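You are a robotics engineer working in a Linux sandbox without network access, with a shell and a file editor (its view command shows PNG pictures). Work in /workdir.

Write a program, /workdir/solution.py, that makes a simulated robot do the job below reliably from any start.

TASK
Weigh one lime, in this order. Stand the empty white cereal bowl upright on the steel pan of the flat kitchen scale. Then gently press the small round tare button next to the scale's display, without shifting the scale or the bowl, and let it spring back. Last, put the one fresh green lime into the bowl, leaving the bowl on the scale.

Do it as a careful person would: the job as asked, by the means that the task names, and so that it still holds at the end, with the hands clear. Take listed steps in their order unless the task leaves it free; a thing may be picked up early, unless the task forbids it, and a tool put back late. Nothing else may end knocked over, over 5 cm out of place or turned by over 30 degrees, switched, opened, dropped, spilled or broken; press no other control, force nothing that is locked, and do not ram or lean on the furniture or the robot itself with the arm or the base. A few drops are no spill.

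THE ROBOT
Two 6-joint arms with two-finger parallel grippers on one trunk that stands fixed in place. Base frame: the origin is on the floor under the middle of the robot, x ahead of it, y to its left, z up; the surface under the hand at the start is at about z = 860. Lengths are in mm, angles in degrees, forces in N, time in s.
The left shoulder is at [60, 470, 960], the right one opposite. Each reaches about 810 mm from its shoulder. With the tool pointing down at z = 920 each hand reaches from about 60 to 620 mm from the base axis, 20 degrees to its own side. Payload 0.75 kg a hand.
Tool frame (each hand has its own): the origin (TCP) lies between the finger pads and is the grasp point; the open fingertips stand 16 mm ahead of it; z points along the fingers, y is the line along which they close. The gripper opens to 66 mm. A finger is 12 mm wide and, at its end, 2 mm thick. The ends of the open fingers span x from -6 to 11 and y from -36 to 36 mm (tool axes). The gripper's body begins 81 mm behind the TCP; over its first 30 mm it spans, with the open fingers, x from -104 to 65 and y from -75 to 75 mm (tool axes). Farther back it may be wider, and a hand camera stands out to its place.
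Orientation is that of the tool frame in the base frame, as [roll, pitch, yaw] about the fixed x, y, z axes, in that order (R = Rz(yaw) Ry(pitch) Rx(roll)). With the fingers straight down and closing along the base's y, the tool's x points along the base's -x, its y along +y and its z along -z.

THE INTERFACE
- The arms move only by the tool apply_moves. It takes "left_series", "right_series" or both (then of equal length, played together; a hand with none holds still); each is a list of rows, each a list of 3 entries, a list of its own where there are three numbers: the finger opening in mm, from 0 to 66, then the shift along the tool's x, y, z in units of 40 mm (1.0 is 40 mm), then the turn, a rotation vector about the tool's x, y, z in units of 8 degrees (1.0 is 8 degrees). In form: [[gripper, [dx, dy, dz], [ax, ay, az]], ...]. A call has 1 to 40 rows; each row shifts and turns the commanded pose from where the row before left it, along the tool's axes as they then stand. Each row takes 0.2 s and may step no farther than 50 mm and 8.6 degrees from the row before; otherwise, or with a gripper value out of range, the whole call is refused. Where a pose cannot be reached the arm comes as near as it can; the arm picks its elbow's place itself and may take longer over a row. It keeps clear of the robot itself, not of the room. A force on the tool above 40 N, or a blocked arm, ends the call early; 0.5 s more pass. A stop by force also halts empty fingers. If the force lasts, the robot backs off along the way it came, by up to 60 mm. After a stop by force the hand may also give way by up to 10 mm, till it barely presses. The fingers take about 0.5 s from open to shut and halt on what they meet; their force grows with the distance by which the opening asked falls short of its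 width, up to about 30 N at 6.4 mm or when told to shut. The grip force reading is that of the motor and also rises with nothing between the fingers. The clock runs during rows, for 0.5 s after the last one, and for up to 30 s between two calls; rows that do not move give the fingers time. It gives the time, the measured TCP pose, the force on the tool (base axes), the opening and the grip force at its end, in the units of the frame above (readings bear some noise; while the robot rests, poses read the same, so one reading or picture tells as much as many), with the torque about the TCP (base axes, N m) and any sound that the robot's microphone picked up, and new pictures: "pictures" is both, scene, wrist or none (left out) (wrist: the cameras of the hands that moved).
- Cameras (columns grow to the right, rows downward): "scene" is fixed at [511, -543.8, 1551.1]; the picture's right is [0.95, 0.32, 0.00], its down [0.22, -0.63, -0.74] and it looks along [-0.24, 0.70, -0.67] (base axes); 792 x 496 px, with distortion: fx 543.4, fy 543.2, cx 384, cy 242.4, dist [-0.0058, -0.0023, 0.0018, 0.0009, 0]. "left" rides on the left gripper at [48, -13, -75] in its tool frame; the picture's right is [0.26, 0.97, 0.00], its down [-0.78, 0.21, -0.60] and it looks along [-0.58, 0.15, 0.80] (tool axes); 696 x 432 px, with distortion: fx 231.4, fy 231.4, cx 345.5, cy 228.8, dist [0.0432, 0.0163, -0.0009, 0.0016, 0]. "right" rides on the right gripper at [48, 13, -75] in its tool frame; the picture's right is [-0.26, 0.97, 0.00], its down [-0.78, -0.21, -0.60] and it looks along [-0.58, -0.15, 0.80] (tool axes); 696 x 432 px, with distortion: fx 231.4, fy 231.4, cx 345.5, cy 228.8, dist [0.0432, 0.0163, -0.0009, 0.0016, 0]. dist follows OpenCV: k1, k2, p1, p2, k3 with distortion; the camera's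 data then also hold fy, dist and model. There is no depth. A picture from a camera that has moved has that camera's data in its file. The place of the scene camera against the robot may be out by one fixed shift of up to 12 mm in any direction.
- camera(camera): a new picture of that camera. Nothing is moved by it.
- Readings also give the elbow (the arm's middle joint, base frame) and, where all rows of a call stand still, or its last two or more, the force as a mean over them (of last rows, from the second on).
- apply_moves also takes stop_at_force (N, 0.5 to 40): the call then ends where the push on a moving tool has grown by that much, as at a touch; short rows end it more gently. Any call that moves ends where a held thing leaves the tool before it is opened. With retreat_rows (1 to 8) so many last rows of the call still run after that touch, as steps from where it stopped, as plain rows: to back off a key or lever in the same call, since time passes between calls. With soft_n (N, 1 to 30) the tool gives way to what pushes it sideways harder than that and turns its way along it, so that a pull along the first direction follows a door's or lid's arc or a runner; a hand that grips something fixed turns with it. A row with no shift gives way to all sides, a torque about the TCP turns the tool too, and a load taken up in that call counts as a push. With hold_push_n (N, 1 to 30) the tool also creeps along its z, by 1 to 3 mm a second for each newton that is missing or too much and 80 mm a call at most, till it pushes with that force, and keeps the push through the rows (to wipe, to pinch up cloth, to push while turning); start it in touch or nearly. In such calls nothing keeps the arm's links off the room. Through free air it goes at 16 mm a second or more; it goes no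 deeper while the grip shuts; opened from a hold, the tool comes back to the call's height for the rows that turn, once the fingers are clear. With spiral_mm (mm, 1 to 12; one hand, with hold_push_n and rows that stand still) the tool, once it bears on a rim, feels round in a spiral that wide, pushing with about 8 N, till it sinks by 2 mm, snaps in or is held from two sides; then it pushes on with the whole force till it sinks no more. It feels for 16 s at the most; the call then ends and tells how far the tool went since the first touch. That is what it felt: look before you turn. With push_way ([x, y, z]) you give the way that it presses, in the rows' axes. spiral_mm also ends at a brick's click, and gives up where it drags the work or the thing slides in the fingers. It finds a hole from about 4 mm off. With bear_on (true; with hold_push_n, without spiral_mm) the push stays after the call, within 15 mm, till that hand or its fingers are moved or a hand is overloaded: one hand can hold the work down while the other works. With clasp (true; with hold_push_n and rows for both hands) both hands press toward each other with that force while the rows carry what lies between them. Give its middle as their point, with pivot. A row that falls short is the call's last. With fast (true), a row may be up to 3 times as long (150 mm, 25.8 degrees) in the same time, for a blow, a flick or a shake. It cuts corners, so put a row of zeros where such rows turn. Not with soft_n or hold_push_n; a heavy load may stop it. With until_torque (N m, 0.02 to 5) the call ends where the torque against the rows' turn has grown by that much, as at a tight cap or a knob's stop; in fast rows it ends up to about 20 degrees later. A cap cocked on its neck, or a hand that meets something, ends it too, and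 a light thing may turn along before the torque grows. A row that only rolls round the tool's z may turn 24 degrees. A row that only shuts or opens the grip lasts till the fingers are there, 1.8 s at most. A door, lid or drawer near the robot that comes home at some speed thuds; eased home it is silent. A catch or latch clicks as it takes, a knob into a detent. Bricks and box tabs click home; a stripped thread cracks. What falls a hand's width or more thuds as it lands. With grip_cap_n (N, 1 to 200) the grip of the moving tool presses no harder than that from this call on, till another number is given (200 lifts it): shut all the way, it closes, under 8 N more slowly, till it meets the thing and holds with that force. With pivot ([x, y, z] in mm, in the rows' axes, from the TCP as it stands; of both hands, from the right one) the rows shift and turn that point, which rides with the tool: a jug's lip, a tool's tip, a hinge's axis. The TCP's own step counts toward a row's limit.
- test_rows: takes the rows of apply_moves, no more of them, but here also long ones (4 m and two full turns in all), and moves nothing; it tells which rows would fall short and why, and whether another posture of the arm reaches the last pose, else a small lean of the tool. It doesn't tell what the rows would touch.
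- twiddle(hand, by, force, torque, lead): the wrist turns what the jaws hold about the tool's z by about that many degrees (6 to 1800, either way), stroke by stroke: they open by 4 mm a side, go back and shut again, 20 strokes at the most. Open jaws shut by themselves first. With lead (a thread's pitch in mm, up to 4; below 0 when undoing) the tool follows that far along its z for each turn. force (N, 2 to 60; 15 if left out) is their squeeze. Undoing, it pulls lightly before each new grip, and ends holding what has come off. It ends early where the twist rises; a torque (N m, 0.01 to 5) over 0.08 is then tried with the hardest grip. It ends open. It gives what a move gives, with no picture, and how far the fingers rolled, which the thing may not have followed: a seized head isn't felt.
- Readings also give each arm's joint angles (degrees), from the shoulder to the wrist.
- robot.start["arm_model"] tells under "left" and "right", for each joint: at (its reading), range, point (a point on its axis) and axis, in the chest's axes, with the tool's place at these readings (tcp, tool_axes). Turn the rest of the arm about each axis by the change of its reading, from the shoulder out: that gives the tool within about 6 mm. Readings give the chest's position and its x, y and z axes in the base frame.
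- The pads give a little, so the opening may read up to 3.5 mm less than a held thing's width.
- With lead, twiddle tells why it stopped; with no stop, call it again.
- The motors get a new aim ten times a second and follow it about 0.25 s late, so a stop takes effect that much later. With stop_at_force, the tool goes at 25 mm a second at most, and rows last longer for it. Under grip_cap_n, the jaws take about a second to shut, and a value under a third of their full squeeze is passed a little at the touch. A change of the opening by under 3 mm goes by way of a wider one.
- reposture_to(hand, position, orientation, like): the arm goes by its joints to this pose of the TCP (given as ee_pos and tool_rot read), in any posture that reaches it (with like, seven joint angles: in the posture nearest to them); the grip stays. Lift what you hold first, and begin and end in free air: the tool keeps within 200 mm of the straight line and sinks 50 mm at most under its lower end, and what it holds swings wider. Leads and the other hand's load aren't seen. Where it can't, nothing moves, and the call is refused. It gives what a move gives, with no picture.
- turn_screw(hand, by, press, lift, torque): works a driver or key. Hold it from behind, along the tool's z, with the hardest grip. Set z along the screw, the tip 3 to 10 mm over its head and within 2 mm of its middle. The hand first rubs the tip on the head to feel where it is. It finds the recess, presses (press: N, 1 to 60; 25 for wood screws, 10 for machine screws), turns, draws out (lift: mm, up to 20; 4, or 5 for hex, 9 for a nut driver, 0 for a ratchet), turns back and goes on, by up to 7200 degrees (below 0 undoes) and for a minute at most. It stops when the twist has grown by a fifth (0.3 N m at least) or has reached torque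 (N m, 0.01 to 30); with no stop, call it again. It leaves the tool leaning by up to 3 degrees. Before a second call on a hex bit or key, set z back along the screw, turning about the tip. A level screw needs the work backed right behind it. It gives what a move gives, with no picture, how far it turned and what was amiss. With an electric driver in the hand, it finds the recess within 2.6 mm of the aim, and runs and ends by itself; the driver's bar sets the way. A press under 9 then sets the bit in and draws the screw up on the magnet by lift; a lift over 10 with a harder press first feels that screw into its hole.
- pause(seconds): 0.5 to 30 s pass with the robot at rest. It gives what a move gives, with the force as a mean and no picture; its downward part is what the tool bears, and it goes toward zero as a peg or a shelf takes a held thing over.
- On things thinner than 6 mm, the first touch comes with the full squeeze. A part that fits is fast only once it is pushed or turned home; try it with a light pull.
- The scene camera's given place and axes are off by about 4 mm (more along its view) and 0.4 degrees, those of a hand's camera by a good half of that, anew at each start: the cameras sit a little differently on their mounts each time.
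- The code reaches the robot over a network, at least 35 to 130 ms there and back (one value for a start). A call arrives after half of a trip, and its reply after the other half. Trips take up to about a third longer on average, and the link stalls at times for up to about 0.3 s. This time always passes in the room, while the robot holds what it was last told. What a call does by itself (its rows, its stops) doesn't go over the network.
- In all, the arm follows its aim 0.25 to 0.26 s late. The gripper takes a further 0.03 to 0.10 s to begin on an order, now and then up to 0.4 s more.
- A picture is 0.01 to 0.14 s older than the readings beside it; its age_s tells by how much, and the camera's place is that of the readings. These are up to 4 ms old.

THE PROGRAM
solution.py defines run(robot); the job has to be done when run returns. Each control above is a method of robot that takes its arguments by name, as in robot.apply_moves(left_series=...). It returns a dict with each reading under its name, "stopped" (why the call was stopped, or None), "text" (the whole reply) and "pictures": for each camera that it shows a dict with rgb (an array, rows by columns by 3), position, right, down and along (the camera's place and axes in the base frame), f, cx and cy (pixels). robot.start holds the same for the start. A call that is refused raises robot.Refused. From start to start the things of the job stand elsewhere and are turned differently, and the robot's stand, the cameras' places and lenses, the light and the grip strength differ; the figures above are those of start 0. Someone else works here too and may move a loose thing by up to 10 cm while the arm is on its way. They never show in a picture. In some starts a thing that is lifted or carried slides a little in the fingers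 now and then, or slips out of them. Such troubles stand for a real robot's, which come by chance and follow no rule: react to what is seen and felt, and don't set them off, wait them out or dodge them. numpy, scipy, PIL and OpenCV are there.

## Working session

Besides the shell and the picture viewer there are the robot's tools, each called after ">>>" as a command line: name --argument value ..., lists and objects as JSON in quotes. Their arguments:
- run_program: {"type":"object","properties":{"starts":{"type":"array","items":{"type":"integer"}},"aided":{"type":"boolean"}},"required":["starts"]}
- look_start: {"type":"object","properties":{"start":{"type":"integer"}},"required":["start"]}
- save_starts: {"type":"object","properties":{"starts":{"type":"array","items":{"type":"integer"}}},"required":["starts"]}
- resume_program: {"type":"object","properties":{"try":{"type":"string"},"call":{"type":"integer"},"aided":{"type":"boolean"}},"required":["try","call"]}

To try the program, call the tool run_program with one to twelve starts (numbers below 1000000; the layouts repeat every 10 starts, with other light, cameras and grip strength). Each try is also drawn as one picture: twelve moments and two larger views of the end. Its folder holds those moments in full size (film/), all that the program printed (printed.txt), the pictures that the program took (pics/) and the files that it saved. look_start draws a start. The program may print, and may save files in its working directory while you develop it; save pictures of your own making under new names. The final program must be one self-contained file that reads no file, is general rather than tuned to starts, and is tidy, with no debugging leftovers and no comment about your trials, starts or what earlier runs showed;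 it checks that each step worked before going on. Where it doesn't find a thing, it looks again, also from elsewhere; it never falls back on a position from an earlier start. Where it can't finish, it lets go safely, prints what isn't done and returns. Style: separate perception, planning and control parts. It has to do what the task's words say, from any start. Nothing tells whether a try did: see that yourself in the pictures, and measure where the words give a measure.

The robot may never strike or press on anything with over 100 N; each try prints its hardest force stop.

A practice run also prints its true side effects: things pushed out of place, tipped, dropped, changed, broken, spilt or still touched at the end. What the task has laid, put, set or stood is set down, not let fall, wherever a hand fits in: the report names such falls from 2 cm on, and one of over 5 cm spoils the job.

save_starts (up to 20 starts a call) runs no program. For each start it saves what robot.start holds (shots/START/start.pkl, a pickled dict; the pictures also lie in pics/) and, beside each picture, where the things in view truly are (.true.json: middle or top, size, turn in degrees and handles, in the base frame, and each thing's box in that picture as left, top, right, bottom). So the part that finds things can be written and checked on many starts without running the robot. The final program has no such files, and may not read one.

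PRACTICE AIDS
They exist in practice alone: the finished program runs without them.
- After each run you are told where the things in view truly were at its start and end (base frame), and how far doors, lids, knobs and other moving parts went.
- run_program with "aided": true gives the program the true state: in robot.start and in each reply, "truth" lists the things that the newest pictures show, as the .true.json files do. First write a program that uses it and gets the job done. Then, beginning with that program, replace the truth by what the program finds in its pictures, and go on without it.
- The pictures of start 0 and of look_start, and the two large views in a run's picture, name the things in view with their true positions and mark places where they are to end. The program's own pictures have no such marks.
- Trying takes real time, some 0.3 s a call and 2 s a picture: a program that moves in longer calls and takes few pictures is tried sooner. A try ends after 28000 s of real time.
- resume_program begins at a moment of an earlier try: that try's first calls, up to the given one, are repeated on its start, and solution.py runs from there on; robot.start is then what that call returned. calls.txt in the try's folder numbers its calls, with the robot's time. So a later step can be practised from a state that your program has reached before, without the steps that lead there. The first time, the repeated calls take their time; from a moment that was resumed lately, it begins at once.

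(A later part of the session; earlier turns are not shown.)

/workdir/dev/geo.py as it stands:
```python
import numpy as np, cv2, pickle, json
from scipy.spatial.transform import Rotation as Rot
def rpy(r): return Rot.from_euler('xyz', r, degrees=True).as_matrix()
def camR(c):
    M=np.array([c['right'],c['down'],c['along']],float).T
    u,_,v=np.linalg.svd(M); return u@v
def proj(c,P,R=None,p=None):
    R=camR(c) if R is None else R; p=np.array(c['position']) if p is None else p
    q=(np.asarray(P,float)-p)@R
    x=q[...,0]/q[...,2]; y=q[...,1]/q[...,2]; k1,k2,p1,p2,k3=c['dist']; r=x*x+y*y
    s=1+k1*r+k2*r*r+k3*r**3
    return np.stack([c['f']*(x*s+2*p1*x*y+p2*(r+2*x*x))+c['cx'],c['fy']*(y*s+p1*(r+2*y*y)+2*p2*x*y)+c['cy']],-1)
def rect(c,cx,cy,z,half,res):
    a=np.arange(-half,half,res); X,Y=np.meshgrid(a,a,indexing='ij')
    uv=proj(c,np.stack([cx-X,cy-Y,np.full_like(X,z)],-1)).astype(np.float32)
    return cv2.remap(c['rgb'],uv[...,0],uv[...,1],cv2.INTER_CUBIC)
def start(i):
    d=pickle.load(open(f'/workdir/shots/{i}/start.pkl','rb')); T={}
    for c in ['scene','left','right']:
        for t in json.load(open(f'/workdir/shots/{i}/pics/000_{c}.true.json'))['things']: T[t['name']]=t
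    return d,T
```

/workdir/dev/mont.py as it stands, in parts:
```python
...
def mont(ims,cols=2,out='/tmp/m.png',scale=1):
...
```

>>> run_program --starts '[1,3,5]' --aided true

```text
start 1: the program ran to its end; ended at 52 s after 25 calls; force stops 0; side effects: none; picture: runs/003_start1/film.png
truly, at the start (base frame, mm): cereal bowl middle [440.0, 180.0, 894.0], turned -90.0 degrees; kitchen scale pan top [498.0, -20.0, 878.0], turned -90.0 degrees; kitchen scale tare button middle [394.0, -75.0, 879.0], slid to -0.0 (shut 0.0, open 2.0); lime middle [294.0, -253.0, 883.0], turned 163.0 degrees; kitchen scale middle [480.0, -20.0, 869.0], turned -90.0 degrees; teaspoon middle [530.0, -160.0, 867.0], turned -5.0 degrees; mug middle [550.0, -270.0, 907.0], turned -130.0 degrees; mug middle [510.0, -390.0, 907.0], turned -160.0 degrees; measuring jug middle [560.0, 350.0, 932.0], turned -120.0 degrees
truly, at the end (base frame, mm): cereal bowl middle [440.0, 180.0, 894.0], turned -90.0 degrees; kitchen scale pan top [498.0, -20.0, 878.0], turned -90.0 degrees; kitchen scale tare button middle [394.0, -75.0, 879.0], slid to -0.0 (shut 0.0, open 2.0); lime middle [294.0, -253.0, 883.0], turned 163.0 degrees; mug middle [510.0, -390.0, 907.0], turned -160.0 degrees; mug middle [550.0, -270.0, 907.0], turned -130.0 degrees; measuring jug middle [560.0, 350.0, 932.0], turned -120.0 degrees; teaspoon middle [530.0, -160.0, 867.0], turned -5.0 degrees; kitchen scale middle [480.0, -20.0, 869.0], turned -90.0 degrees
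truly, parts that move: kitchen scale tare button slides from 0 (shut) to 2 (open) mm: -0 at the start, -0 to -0 on the way, -0 at the end
-57.9 980. ] meas-cmd [-0.9 -0.1  1.6] rot [-0.1 -0.1 -0.1] F [2.3, -4.2, 4.6] w 66.0 0.1 stop None
cal 585 left t 16.0 cmd [391.4 -70.7 980. ] meas-cmd [-1.1  2.2  1.3] rot [ 0.4 -0.1 -0.2] F [-15.4, 25.8, -5.8] w 66.0 0.1 stop None
cal 502 left t 19.4 cmd [367.9 -32.4 960. ] meas-cmd [ -0.8  -0.5 -18.7] rot [1.4 1.3 0.1] F [9.5, -15.5, -4.1] w 66.0 0.1 stop None
cal 588 left t 20.8 cmd [388.8 -66.5 950. ] meas-cmd [-0.5  0.3  1.6] rot [ 0.  -0.   0.1] F [-18.3, 29.5, -7.3] w 0.0 23.0 stop None
cal 586 left t 21.8 cmd [391.4 -70.7 925. ] meas-cmd [ 0.3 -0.7  8.1] rot [-0.4 -0.3  0.1] F [3.2, -5.1, 6.9] w 0.0 23.5 stop None
up left t 23.2 cmd [ 360.   -19.6 1005. ] meas-cmd [  2.1  -3.3 -18.3] rot [1.2 0.7 0. ] F [14.8, -22.8, 3.0] w 0.0 23.3 stop None
away left t 26.2 cmd [ 250.  280. 1115.] meas-cmd [ 1.9 -3.1 -2.3] rot [ 0.   0.2 -0.6] F [8.8, -10.5, 7.5] w 65.5 0.1 stop None
cal 498 right t 28.6 cmd [ 316.5 -166.6 1060. ] meas-cmd [-0.6 -3.2  3. ] rot [ 0.5 -0.  -0.3] F [-8.7, -11.2, -5.5] w 66.2 0.0 stop None
cal 464 right t 30.0 cmd [ 335.9 -143.7 1040. ] meas-cmd [ 2.2  1.6 -6.5] rot [-0.7  0.9 -0.1] F [9.9, 11.1, 4.0] w 66.2 0.0 stop None
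cal 433 right t 31.2 cmd [ 355.3 -120.8 1000. ] meas-cmd [ 0.4  0.8 -0.5] rot [ 0.1  0.3 -0.2] F [5.1, 5.4, 5.3] w 66.2 0.0 stop None
cal 459 right t 32.6 cmd [ 335.9 -143.7 1000. ] meas-cmd [-1.3 -1.3  2.9] rot [ 0.5 -0.2 -0. ] F [-8.8, -11.1, -5.9] w 66.2 0.1 stop None
cal 459 right t 34.8 cmd [381.1 -90.3 980. ] meas-cmd [-1.  -2.4  3.5] rot [ 0.4 -0.1  0. ] F [-6.7, -9.2, -1.0] w 66.2 0.1 stop None
cal 459 right t 38.0 cmd [381.1 -90.3 980. ] meas-cmd [-0.5 -1.7  3.5] rot [ 0.2 -0.   0. ] F [-10.1, -10.5, -4.0] w 66.2 0.1 stop None
cal 477 right t 42.4 cmd [394. -75. 980.] meas-cmd [-0.7 -0.4  1.9] rot [ 0.2 -0.   0.2] F [-5.7, -6.8, 0.1] w 66.2 0.1 stop None
cal 389 right t 45.8 cmd [ 361.7 -113.2  960. ] meas-cmd [  0.4   1.3 -10.3] rot [-1.   0.8  0.1] F [9.4, 12.5, -1.7] w 66.2 0.1 stop None
cal 474 right t 47.2 cmd [387.5 -82.6 950. ] meas-cmd [-1.1 -1.5  1.8] rot [ 0.4 -0.1  0.2] F [-10.7, -13.0, -2.2] w 0.1 23.5 stop None
cal 474 right t 48.2 cmd [394. -75. 925.] meas-cmd [-2.2 -2.6  2.1] rot [0.1 0.1 0.2] F [-8.9, -10.3, 0.6] w 0.1 24.1 stop None
up right t 49.6 cmd [ 355.3 -120.8 1005. ] meas-cmd [ 1.2  2.2 -9.9] rot [-0.4  0.6  0.2] F [9.2, 12.3, -0.4] w 0.1 23.2 stop None
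away right t 51.8 cmd [ 250. -280. 1115.] meas-cmd [ 1.8  0.4 -8.3] rot [-0.5  0.6  0.5] F [1.0, 3.4, -6.9] w 66.0 0.0 stop None

start 3: the program ran to its end; ended at 53 s after 25 calls; force stops 0; side effects: none; picture: runs/003_start3/film.png
truly, at the start (base frame, mm): cereal bowl middle [490.0, 230.0, 894.0], turned -90.0 degrees; kitchen scale pan top [548.0, 30.0, 878.0], turned -90.0 degrees; kitchen scale tare button middle [444.0, -25.0, 879.0], slid to -0.0 (shut 0.0, open 2.0); lime middle [282.0, -59.0, 883.0], turned 122.0 degrees; kitchen scale middle [530.0, 30.0, 869.0], turned -90.0 degrees; teaspoon middle [580.0, -110.0, 867.0], turned -5.0 degrees; mug middle [600.0, -220.0, 907.0], turned -130.0 degrees; measuring jug middle [610.0, 400.0, 932.0], turned -120.0 degrees; mug middle [560.0, -340.0, 907.0], turned -160.0 degrees
truly, at the end (base frame, mm): cereal bowl middle [490.0, 230.0, 894.0], turned -90.0 degrees; kitchen scale pan top [548.0, 30.0, 878.0], turned -90.0 degrees; kitchen scale tare button middle [444.0, -25.0, 879.0], slid to -0.0 (shut 0.0, open 2.0); lime middle [282.0, -59.0, 883.0], turned 122.0 degrees; mug middle [560.0, -340.0, 907.0], turned -160.0 degrees; mug middle [600.0, -220.0, 907.0], turned -130.0 degrees; measuring jug middle [610.0, 400.0, 932.0], turned -120.0 degrees; kitchen scale middle [530.0, 30.0, 869.0], turned -90.0 degrees
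truly, parts that move: kitchen scale tare button slides from 0 (shut) to 2 (open) mm: -0 at the start, -0 to -0 on the way, -0 at the end
80. ] meas-cmd [-0.8 -0.3 -0.4] rot [ 0.4 -0.1 -0.3] F [-13.0, 15.5, -4.7] w 66.1 0.1 stop None
cal 578 left t 16.4 cmd [444. -25. 980.] meas-cmd [ 0.1 -0.4  1.8] rot [ 0.2 -0.2 -0.4] F [-18.8, 23.6, -8.0] w 66.1 0.1 stop None
cal 490 left t 19.8 cmd [413.4  14.5 960. ] meas-cmd [ -0.7  -0.7 -17.8] rot [1.5 1.2 0.2] F [12.9, -18.7, -0.5] w 66.1 0.0 stop None
cal 576 left t 21.3 cmd [437.9 -17.1 950. ] meas-cmd [-0.5 -0.1  2.6] rot [-0.2 -0.2 -0.2] F [-18.3, 24.3, -6.4] w 0.3 17.4 stop None
cal 579 left t 22.3 cmd [444. -25. 925.] meas-cmd [-0.5  0.5  2.7] rot [ 0.1 -0.  -0.2] F [-14.2, 17.8, -0.8] w 0.3 16.7 stop None
up left t 23.7 cmd [ 407.2   22.4 1005. ] meas-cmd [  1.   -3.4 -17.1] rot [ 1.2  0.8 -0.2] F [15.1, -21.6, 2.1] w 0.3 17.2 stop None
away left t 26.6 cmd [ 250.  280. 1115.] meas-cmd [ 2.8 -4.1 -2. ] rot [ 0.3 -0.  -0.4] F [9.3, -9.6, 6.5] w 66.0 0.0 stop None
cal 556 right t 29.0 cmd [ 365.6 -115.9 1060. ] meas-cmd [ 0.2 -3.3  4.8] rot [ 0.4 -0.  -0.4] F [-12.6, -15.1, -9.3] w 66.0 0.1 stop None
cal 523 right t 30.4 cmd [ 385.2  -93.1 1040. ] meas-cmd [  3.2   0.  -10.5] rot [-1.2  1.3 -0.1] F [14.2, 17.9, 5.9] w 66.0 0.0 stop None
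cal 495 right t 31.7 cmd [ 404.8  -70.4 1000. ] meas-cmd [ 1.6 -0.3 -4.5] rot [-0.7  0.9 -0. ] F [10.9, 11.7, 3.8] w 66.0 0.1 stop None
cal 520 right t 33.1 cmd [ 385.2  -93.1 1000. ] meas-cmd [ 0.8 -1.5  4.2] rot [ 0.4 -0.3  0. ] F [-10.7, -13.6, -5.8] w 66.0 0.2 stop None
cal 523 right t 35.4 cmd [430.9 -40.1 980. ] meas-cmd [-1.5 -1.8  2.2] rot [0.  0.1 0.4] F [-12.3, -13.0, -2.3] w 66.0 0.1 stop None
cal 523 right t 38.6 cmd [430.9 -40.1 980. ] meas-cmd [-0.1 -0.1  3.6] rot [ 0.3 -0.   0.1] F [0.1, 0.9, 4.2] w 66.0 0.0 stop None
cal 542 right t 43.0 cmd [444. -25. 980.] meas-cmd [-0.4 -0.7  2.2] rot [ 0.2 -0.2  0.2] F [-13.6, -15.9, -4.5] w 66.0 0.1 stop None
cal 454 right t 46.5 cmd [411.3 -62.9 960. ] meas-cmd [ -0.6   2.1 -12.8] rot [-1.   1.   0.1] F [10.6, 14.3, -1.1] w 66.0 0.2 stop None
cal 540 right t 47.9 cmd [437.5 -32.6 950. ] meas-cmd [-2.2 -0.8  3.4] rot [0.3 0.  0.2] F [-13.7, -15.7, -3.5] w 0.0 16.4 stop None
cal 541 right t 49.0 cmd [444. -25. 925.] meas-cmd [-3.3 -1.7  3.7] rot [-0.2  0.4  0.2] F [-12.9, -14.6, -0.6] w 0.0 17.2 stop None
up right t 50.4 cmd [ 404.8  -70.4 1005. ] meas-cmd [  2.6   3.5 -14. ] rot [-0.7  0.9  0.2] F [12.4, 13.8, 1.6] w 0.0 17.3 stop None
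away right t 53.0 cmd [ 250. -280. 1115.] meas-cmd [ 4.1  4.  -0.7] rot [0.1 0.  0.7] F [7.7, 8.8, 5.7] w 65.5 0.1 stop None

start 5: the program ran to its end; ended at 53 s after 25 calls; force stops 0; side effects: none; picture: runs/003_start5/film.png
truly, at the start (base frame, mm): cereal bowl middle [490.0, 180.0, 894.0], turned -90.0 degrees; kitchen scale pan top [548.0, -20.0, 878.0], turned -90.0 degrees; kitchen scale tare button middle [444.0, -75.0, 879.0], slid to -0.0 (shut 0.0, open 2.0); lime middle [340.0, -230.0, 883.0], turned -170.0 degrees; kitchen scale middle [530.0, -20.0, 869.0], turned -90.0 degrees; teaspoon middle [580.0, -160.0, 867.0], turned -5.0 degrees; mug middle [600.0, -270.0, 907.0], turned -130.0 degrees
truly, at the end (base frame, mm): cereal bowl middle [490.0, 180.0, 894.0], turned -90.0 degrees; kitchen scale pan top [548.0, -20.0, 878.0], turned -90.0 degrees; kitchen scale tare button middle [444.0, -75.0, 879.0], slid to -0.0 (shut 0.0, open 2.0); lime middle [340.0, -230.0, 883.0], turned -170.0 degrees; mug middle [560.0, -390.0, 907.0], turned -160.0 degrees; mug middle [600.0, -270.0, 907.0], turned -130.0 degrees; teaspoon middle [580.0, -160.0, 867.0], turned -5.0 degrees
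truly, parts that move: kitchen scale tare button slides from 0 (shut) to 2 (open) mm: -0 at the start, -0 to -0 on the way, -0 at the end
[426.7 -50.5 980. ] meas-cmd [-0.5 -0.4  2.1] rot [ 0.1  0.1 -0. ] F [-4.1, 6.8, 0.8] w 66.2 0.0 stop None
cal 588 left t 16.4 cmd [426.7 -50.5 980. ] meas-cmd [-0.3 -0.3 -3.7] rot [ 0.4  0.2 -0.1] F [8.2, -12.4, 5.9] w 66.2 0.0 stop None
cal 528 left t 19.8 cmd [415.2 -34.1 960. ] meas-cmd [ -2.2  -0.2 -20.8] rot [1.6 1.6 0.1] F [14.2, -19.4, -0.5] w 66.2 0.1 stop None
cal 586 left t 21.2 cmd [421.  -42.3 950. ] meas-cmd [-2.3  0.6  2. ] rot [-0.2  0.2  0.2] F [-16.8, 23.9, -5.8] w 0.0 23.7 stop None
cal 589 left t 22.2 cmd [426.7 -50.5 925. ] meas-cmd [-2.6  1.   3.1] rot [0.  0.3 0.2] F [-7.6, 9.7, 1.7] w 0.0 24.3 stop None
up left t 23.6 cmd [ 392.2   -1.4 1005. ] meas-cmd [  1.9  -3.8 -17.1] rot [1.1 1.1 0.2] F [15.3, -20.4, 3.4] w 0.0 24.6 stop None
away left t 26.6 cmd [ 250.  280. 1115.] meas-cmd [ 2.9 -0.8 -3.2] rot [-0.2  0.1 -0.5] F [8.5, -8.4, 6.5] w 65.2 0.0 stop None
cal 525 right t 28.8 cmd [ 360.4 -161.  1060. ] meas-cmd [-1.4 -1.5  4.5] rot [ 0.6 -0.1 -0.5] F [-12.2, -14.4, -10.4] w 66.3 0.0 stop None
cal 492 right t 30.2 cmd [ 381.3 -139.5 1040. ] meas-cmd [ 1.1  2.1 -7.7] rot [-0.7  1.1 -0.1] F [14.6, 14.0, 5.7] w 66.3 0.0 stop None
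cal 463 right t 31.4 cmd [ 402.2 -118.  1000. ] meas-cmd [-2.   0.6 -4.4] rot [-0.2  0.7 -0.1] F [9.4, 9.8, 4.4] w 66.3 0.1 stop None
cal 488 right t 32.8 cmd [ 381.3 -139.5 1000. ] meas-cmd [-2.9 -0.4  0.4] rot [ 0.7  0.  -0.2] F [-13.2, -11.3, -6.3] w 66.3 0.0 stop None
cal 490 right t 35.1 cmd [430.1 -89.3 980. ] meas-cmd [-2.9 -0.4  2.3] rot [0.6 0.2 0.3] F [-5.3, -6.9, 1.4] w 66.3 0.1 stop None
cal 490 right t 38.3 cmd [430.1 -89.3 980. ] meas-cmd [-2.4 -0.5  2.3] rot [0.5 0.2 0.1] F [-10.5, -9.2, -4.2] w 66.3 0.0 stop None
cal 508 right t 42.9 cmd [444. -75. 980.] meas-cmd [-1.7 -0.5  1.9] rot [0.2 0.1 0.3] F [-13.8, -14.1, -5.0] w 66.3 0.1 stop None
cal 419 right t 46.3 cmd [ 409.1 -110.9  960. ] meas-cmd [ -1.2   2.8 -10.1] rot [-0.7  1.   0.2] F [12.5, 13.9, 0.3] w 66.3 0.0 stop None
cal 505 right t 47.7 cmd [437.  -82.2 950. ] meas-cmd [-2.6  0.9  0.7] rot [0.4 0.1 0.3] F [-14.3, -13.7, -3.9] w 0.0 24.2 stop None
cal 506 right t 48.8 cmd [444. -75. 925.] meas-cmd [-3.9 -0.5  0.9] rot [0.  0.5 0.3] F [-13.0, -14.5, -0.7] w 0.0 25.4 stop None
up right t 50.2 cmd [ 402.2 -118.  1005. ] meas-cmd [ -0.1   3.4 -10.8] rot [-0.3  0.8  0.3] F [12.8, 13.3, 1.7] w 0.0 24.2 stop None
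away right t 52.6 cmd [ 250. -280. 1115.] meas-cmd [ 0.   3.4 -3.4] rot [ 0.2 -0.1  0.5] F [8.5, 10.1, 7.3] w 66.0 0.0 stop None
```

```bash
cd /workdir; ls runs; cut -c1-200 runs/*_start1/printed.txt
```

```text
002_start0
003_start1
003_start3
003_start5
away right t 1.8 cmd [ 250. -280. 1115.] meas-cmd [ 2.9  4.4 -1.1] rot [-0.2  0.3 -0.1] F [7.2, 8.7, 6.3] w 66.2 0.1 stop None
cal 587 left t 4.4 cmd [ 323.5   40.1 1060. ] meas-cmd [-2.2  0.8  2.9] rot [ 0.  -0.   0.1] F [-16.8, 24.2, -12.8] w 66.0 0.1 stop None
cal 568 left t 5.8 cmd [ 347.     1.7 1040. ] meas-cmd [  0.6  -2.9 -16.6] rot [1.6 1.2 0.1] F [16.8, -27.9, 8.2] w 66.0 0.1 stop None
cal 542 left t 7.0 cmd [ 362.6  -23.8 1000. ] meas-cmd [  0.8  -2.1 -18.5] rot [1.6 1.  0.1] F [15.7, -24.5, 3.8] w 66.0 0.0 stop None
cal 566 left t 8.4 cmd [ 347.     1.7 1000. ] meas-cmd [-1.1  1.6  2.1] rot [-0.2 -0.3  0.1] F [-13.0, 23.9, -9.1] w 66.0 0.0 stop None
cal 571 left t 10.6 cmd [383.5 -57.9 980. ] meas-cmd [-2.1  2.8  1. ] rot [0.4 0.1 0.1] F [-15.5, 23.6, -5.4] w 66.0 0.1 stop None
cal 571 left t 13.8 cmd [383.5 -57.9 980. ] meas-cmd [-0.9 -0.1  1.6] rot [-0.1 -0.1 -0.1] F [2.3, -4.2, 4.6] w 66.0 0.1 stop None
cal 585 left t 16.0 cmd [391.4 -70.7 980. ] meas-cmd [-1.1  2.2  1.3] rot [ 0.4 -0.1 -0.2] F [-15.4, 25.8, -5.8] w 66.0 0.1 stop None
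cal 502 left t 19.4 cmd [367.9 -32.4 960. ] meas-cmd [ -0.8  -0.5 -18.7] rot [1.4 1.3 0.1] F [9.5, -15.5, -4.1] w 66.0 0.1 stop None
cal 588 left t 20.8 cmd [388.8 -66.5 950. ] meas-cmd [-0.5  0.3  1.6] rot [ 0.  -0.   0.1] F [-18.3, 29.5, -7.3] w 0.0 23.0 stop None
cal 586 left t 21.8 cmd [391.4 -70.7 925. ] meas-cmd [ 0.3 -0.7  8.1] rot [-0.4 -0.3  0.1] F [3.2, -5.1, 6.9] w 0.0 23.5 stop None
up left t 23.2 cmd [ 360.   -19.6 1005. ] meas-cmd [  2.1  -3.3 -18.3] rot [1.2 0.7 0. ] F [14.8, -22.8, 3.0] w 0.0 23.3 stop None
away left t 26.2 cmd [ 250.  280. 1115.] meas-cmd [ 1.9 -3.1 -2.3] rot [ 0.   0.2 -0.6] F [8.8, -10.5, 7.5] w 65.5 0.1 stop None
cal 498 right t 28.6 cmd [ 316.5 -166.6 1060. ] meas-cmd [-0.6 -3.2  3. ] rot [ 0.5 -0.  -0.3] F [-8.7, -11.2, -5.5] w 66.2 0.0 stop None
cal 464 right t 30.0 cmd [ 335.9 -143.7 1040. ] meas-cmd [ 2.2  1.6 -6.5] rot [-0.7  0.9 -0.1] F [9.9, 11.1, 4.0] w 66.2 0.0 stop None
cal 433 right t 31.2 cmd [ 355.3 -120.8 1000. ] meas-cmd [ 0.4  0.8 -0.5] rot [ 0.1  0.3 -0.2] F [5.1, 5.4, 5.3] w 66.2 0.0 stop None
cal 459 right t 32.6 cmd [ 335.9 -143.7 1000. ] meas-cmd [-1.3 -1.3  2.9] rot [ 0.5 -0.2 -0. ] F [-8.8, -11.1, -5.9] w 66.2 0.1 stop None
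cal 459 right t 34.8 cmd [381.1 -90.3 980. ] meas-cmd [-1.  -2.4  3.5] rot [ 0.4 -0.1  0. ] F [-6.7, -9.2, -1.0] w 66.2 0.1 stop None
cal 459 right t 38.0 cmd [381.1 -90.3 980. ] meas-cmd [-0.5 -1.7  3.5] rot [ 0.2 -0.   0. ] F [-10.1, -10.5, -4.0] w 66.2 0.1 stop None
cal 477 right t 42.4 cmd [394. -75. 980.] meas-cmd [-0.7 -0.4  1.9] rot [ 0.2 -0.   0.2] F [-5.7, -6.8, 0.1] w 66.2 0.1 stop None
cal 389 right t 45.8 cmd [ 361.7 -113.2  960. ] meas-cmd [  0.4   1.3 -10.3] rot [-1.   0.8  0.1] F [9.4, 12.5, -1.7] w 66.2 0.1 stop None
cal 474 right t 47.2 cmd [387.5 -82.6 950. ] meas-cmd [-1.1 -1.5  1.8] rot [ 0.4 -0.1  0.2] F [-10.7, -13.0, -2.2] w 0.1 23.5 stop None
cal 474 right t 48.2 cmd [394. -75. 925.] meas-cmd [-2.2 -2.6  2.1] rot [0.1 0.1 0.2] F [-8.9, -10.3, 0.6] w 0.1 24.1 stop None
up right t 49.6 cmd [ 355.3 -120.8 1005. ] meas-cmd [ 1.2  2.2 -9.9] rot [-0.4  0.6  0.2] F [9.2, 12.3, -0.4] w 0.1 23.2 stop None
away right t 51.8 cmd [ 250. -280. 1115.] meas-cmd [ 1.8  0.4 -8.3] rot [-0.5  0.6  0.5] F [1.0, 3.4, -6.9] w 66.0 0.0 stop None
```

```bash
cd /workdir/dev; cat > kin.py <<'EOF'
from geo import *
class Chain:
    def __init__(s,start,side):
        m=start['arm_model'][side]; use=[i for i,a in enumerate(m['axis']) if np.linalg.norm(a)>0]
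        s.use=use; ch=np.array(start['chest position'])
        s.at=np.array(m['at'])[use]; s.pt=np.array(m['point'])[use]+ch; s.ax=np.array(m['axis'])[use]; s.ax/=np.linalg.norm(s.ax,axis=1)[:,None]
        s.tcp=np.array(m['tcp'])+ch; s.R=Rot.from_matrix(np.array(m['tool_axes']).T).as_matrix()
    def fk(s,q):
        R=np.eye(3); t=np.zeros(3); A=[];P=[]
        for a,p,d in zip(s.ax,s.pt,q-s.at):
            A.append(R@a); P.append(R@p+t)
            r=Rot.from_rotvec(a*d,degrees=True).as_matrix(); t=t+R@(p-r@p); R=R@r
        p=R@s.tcp+t; A=np.array(A)
        return p,R@s.R,np.vstack([np.cross(A,p-np.array(P)).T,A.T])
    def ik(s,p,R,q):
        q=np.array(q,float)
        for _ in range(30):
            p0,R0,J=s.fk(q); e=np.r_[p-p0,Rot.from_matrix(R@R0.T).as_rotvec()*200]; J[3:]*=200
            q+=np.degrees(np.linalg.solve(J.T@J+4*np.eye(6),J.T@e))
        return q
if __name__=='__main__':
  np.set_printoptions(suppress=True,precision=2,linewidth=200)
  for n in [3]:
    d,T=start(n); L=pickle.load(open(f'../runs/003_start{n}/log.pkl','rb'))
    C={h:Chain(d,h) for h in ['left','right']}; prev={h:C[h].at for h in C}
    for e in L:
        h=e['side']; r=e['reply']; q=np.array(r[h+'_joint angles'])[C[h].use]
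        qm=C[h].ik(np.array(r[h+'_ee_pos']),rpy(r[h+'_tool_rot']),q); qc=C[h].ik(*e['cmd'][:2],q)
        print(h[0],qm.round(0),'model err',np.abs(qm-q).max().round(2),'move',(qm-prev[h]).round(0),'lag',qm-qc); prev[h]=qm
EOF
python3 kin.py
```

```text
r [ 45. -15.  96.   0. 100.  45.] model err 0.08 move [-16. -38.  52.   0. -15. -15.] lag [-0.06  0.9  -0.45  0.14 -0.16  0.16]
l [ 52.  33.  40.  -0. 106.   0.] model err 0.25 move [  3.  30. -35.   0.   4. -49.] lag [-0.19 -1.27  1.84 -0.   -0.98  0.11]
l [52. 28. 58. -0. 81.  0.] model err 0.08 move [  0.  -5.  17.  -0. -25.  -0.] lag [-0.08  1.86 -0.18 -0.2   0.42  0.04]
l [52. 28. 68. -0. 61.  0.] model err 0.1 move [ -0.  -1.  11.  -0. -20.   0.] lag [-0.11  2.07 -0.71 -0.34  0.74  0.16]
l [52. 30. 58. -0. 82. -0.] model err 0.12 move [  0.   2. -10.   0.  20.  -0.] lag [-0.09 -0.14 -0.35 -0.1   0.29  0.02]
l [ 52.  35.  56.  -0.  64. -39.] model err 0.11 move [  0.   5.  -2.  -0. -18. -39.] lag [ 0.26 -0.05  0.17 -0.28  0.35  0.52]
l [52. 36. 56. -0. 64. 40.] model err 0.08 move [-0.  0. -0.  0. -0. 79.] lag [ 0.14  0.13 -0.21 -0.22  0.32 -0.13]
l [52. 41. 45. -0. 68. 85.] model err 0.18 move [ -0.   6. -11.   0.   5.  45.] lag [ 0.06  0.15 -0.61 -0.14  0.45 -0.35]
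l [52. 26. 83. -0. 38.  1.] model err 0.13 move [  0. -16.  38.  -0. -30. -84.] lag [ 0.16  1.91 -0.27 -0.31  0.27  0.55]
l [52. 43. 47.  0. 70. -0.] model err 0.11 move [ -0.  17. -36.   0.  31.  -1.] lag [ 0.02 -0.38  0.27  0.07 -0.19 -0.2 ]
l [52. 46. 45. -0. 68. -0.] model err 0.25 move [ 0.  4. -2. -0. -1.  0.] lag [ 0.02 -0.15 -0.25 -0.04  0.51 -0.16]
l [52. 31. 60. -0. 70. -0.] model err 0.1 move [  0. -15.  15.  -0.   1.   0.] lag [ 0.16  2.   -0.4  -0.09 -0.21 -0.01]
l [ 45. -15.  96.  -0.  99.  45.] model err 0.11 move [ -7. -47.  36.  -0.  30.  45.] lag [ 0.35  0.98 -0.51 -0.22 -0.26 -0.09]
r [49. 22. 58.  0. 99.  0.] model err 0.06 move [  4.  38. -38.   0.  -0. -45.] lag [-0.37 -0.68  0.13  0.2   0.24  0.07]
r [49. 19. 71.  0. 77. -0.] model err 0.04 move [ -0.  -3.  13.   0. -23.  -0.] lag [-0.38  1.69 -0.8   0.27  0.82 -0.33]
r [49. 18. 81.  0. 57. -0.] model err 0.07 move [  0.  -1.  10.   0. -20.   0.] lag [-0.25  0.95 -0.86  0.31  1.01 -0.29]
r [49. 21. 73.  0. 76. -0.] model err 0.07 move [ 0.  2. -8. -0. 19.  0.] lag [-0.24 -0.54  0.09  0.15 -0.05 -0.26]
r [49. 26. 72.  0. 57. 39.] model err 0.06 move [  0.   5.  -1.   0. -19.  40.] lag [-0.09 -0.53  0.41  0.32  0.17 -0.58]
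r [ 49.  26.  71.   0.  57. -40.] model err 0.05 move [  0.   0.  -1.  -0.   0. -80.] lag [-0.08 -0.28 -0.17  0.31  0.21 -0.24]
r [49. 30. 65.  0. 60. 85.] model err 0.1 move [  0.   4.  -7.  -0.   2. 125.] lag [-0.06 -0.43  0.38  0.15 -0.23 -0.27]
r [49. 18. 94.  0. 34. -0.] model err 0.25 move [  0. -12.  29.  -0. -25. -85.] lag [ 0.15  1.6  -0.38  0.2   0.18 -0.03]
r [49. 32. 66.  0. 62. -0.] model err 0.06 move [ -0.  14. -28.   0.  27.  -0.] lag [ 0.03 -0.72  0.62  0.25 -0.1  -0.17]
r [49. 35. 65.  0. 60. -0.] model err 0.13 move [ 0.  3. -1. -0. -2.  0.] lag [ 0.06 -0.66  0.36  0.24  0.71 -0.15]
r [49. 22. 74.  0. 65. -0.] model err 0.07 move [ -0. -13.   9.   0.   4.  -0.] lag [-0.06  1.94 -0.57  0.27 -0.27 -0.26]
r [ 45. -15.  96.   0.  99.  44.] model err 0.1 move [ -4. -38.  22.  -0.  35.  44.] lag [-0.07  1.   -0.78  0.07 -0.29 -0.76]
```

```bash
cd /workdir/dev; python3 -c "
from geo import *; from mont import mont
L=pickle.load(open('../runs/003_start3/log.pkl','rb'))
ims=[p['rgb'][...,::-1] for e in L for p in e['reply']['pictures'].values()]
mont([ims[i] for i in [0,2,4,6,8,9,10,13,15,16,18,19]],3,scale=0.75)"
```

```text
(no output)
```

View /tmp/m.png

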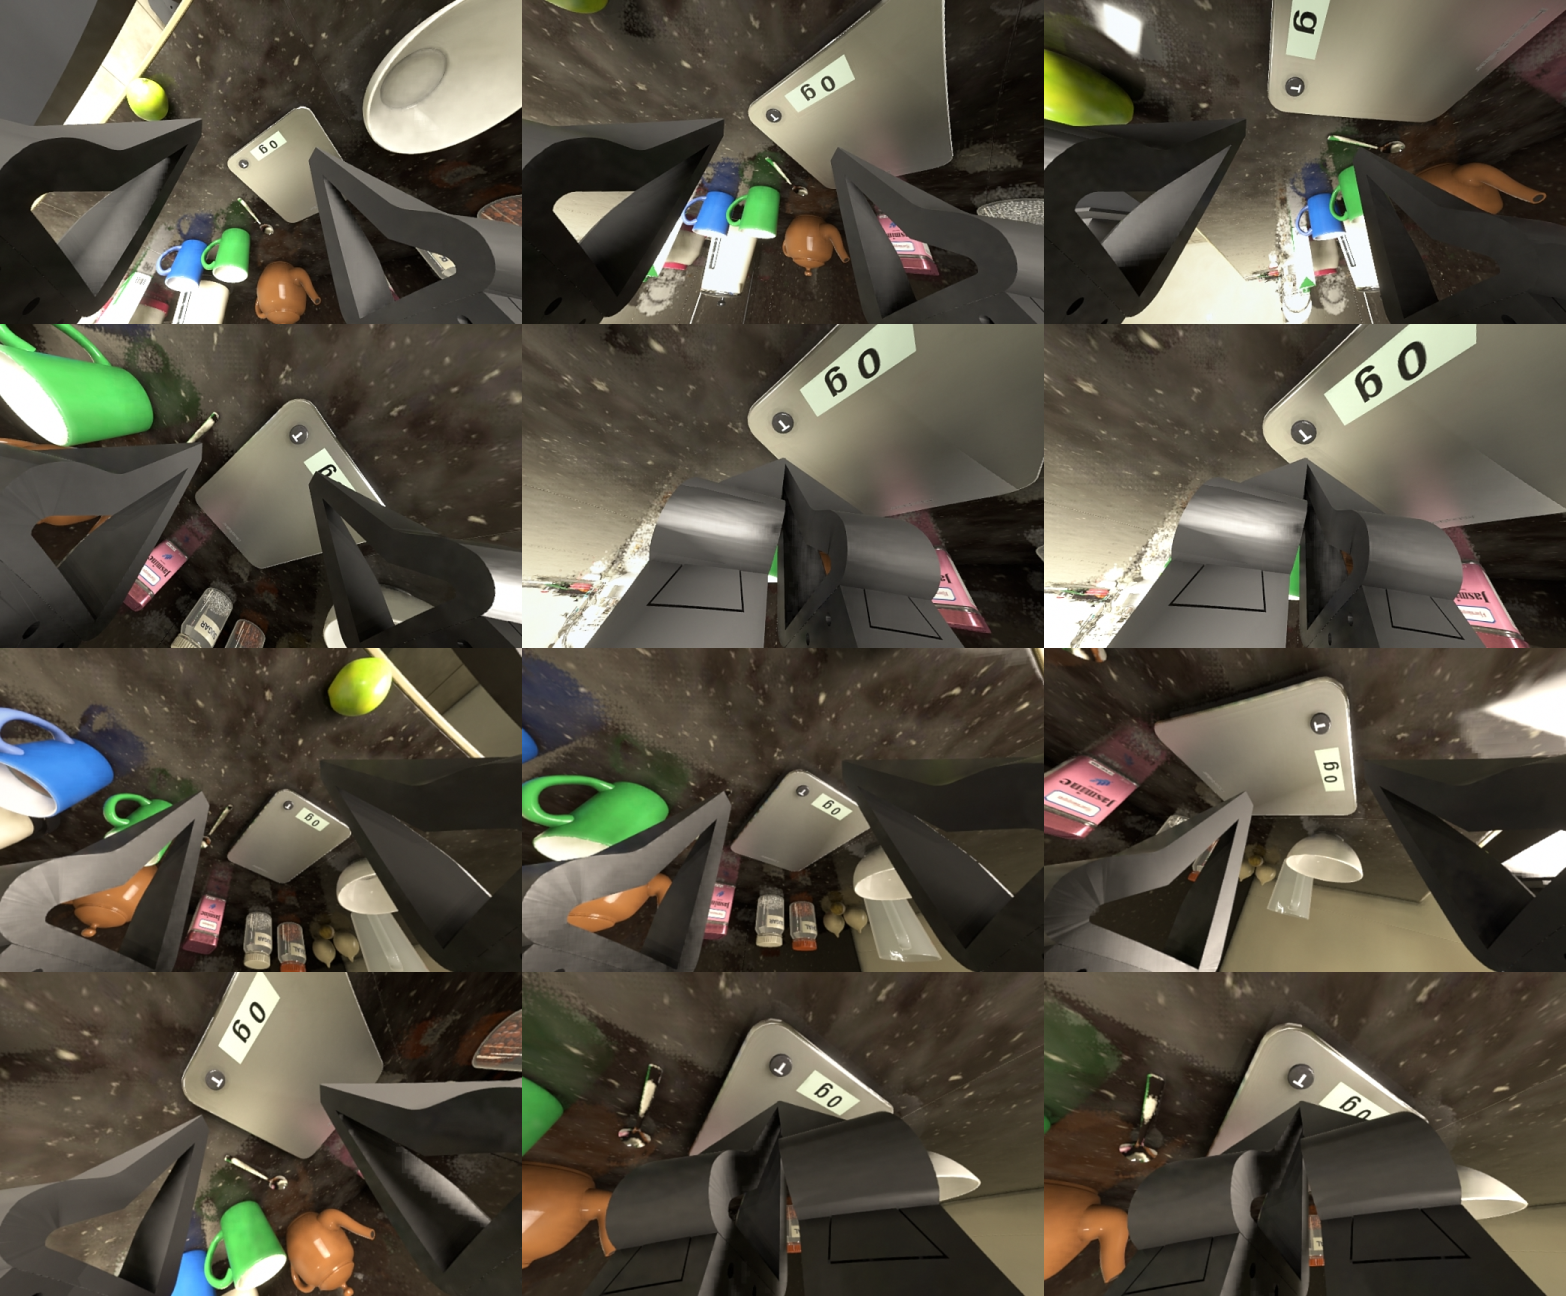

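```bash
cd /workdir/dev; cat > fing.py <<'EOF'
from geo import *; from mont import mont
F=np.array([(11,0,16),(-6,0,16),(11,3,16),(-6,3,16),(22,0,-35),(23,30,-35),(27,32,-45),(27,0,-45),(22,34,-58),(22,0,-62),(-6,0,-40),(20,34,-64)],float)
ims=[]
for n in [1,3]:
  L=pickle.load(open(f'../runs/003_start{n}/log.pkl','rb'))
  for k in [2,9,15,21]:
    e=L[k]; r=e['reply']; h=e['side']; c=r['pictures'][h]; R=rpy(r[h+'_tool_rot']); p=np.array(r[h+'_ee_pos']); w=r[h+'_gripper_width']
    im=c['rgb'][...,::-1].copy()
    for s in (-1,1):
        P=F*[1,s,1]+[0,s*w/2,0]; uv=proj(c,P@R.T+p)
        cv2.polylines(im,[cv2.convexHull(np.clip(uv,-3000,3000).astype(np.int32))],True,(0,0,255),1)
        for u in uv: cv2.circle(im,tuple(np.clip(u,-3000,3000).astype(int)),2,(0,255,255),-1)
    ims.append(im)
mont([ims[i] for i in (0,1,6,7)],2)
EOF
python3 fing.py
```

```text
(no output)
```

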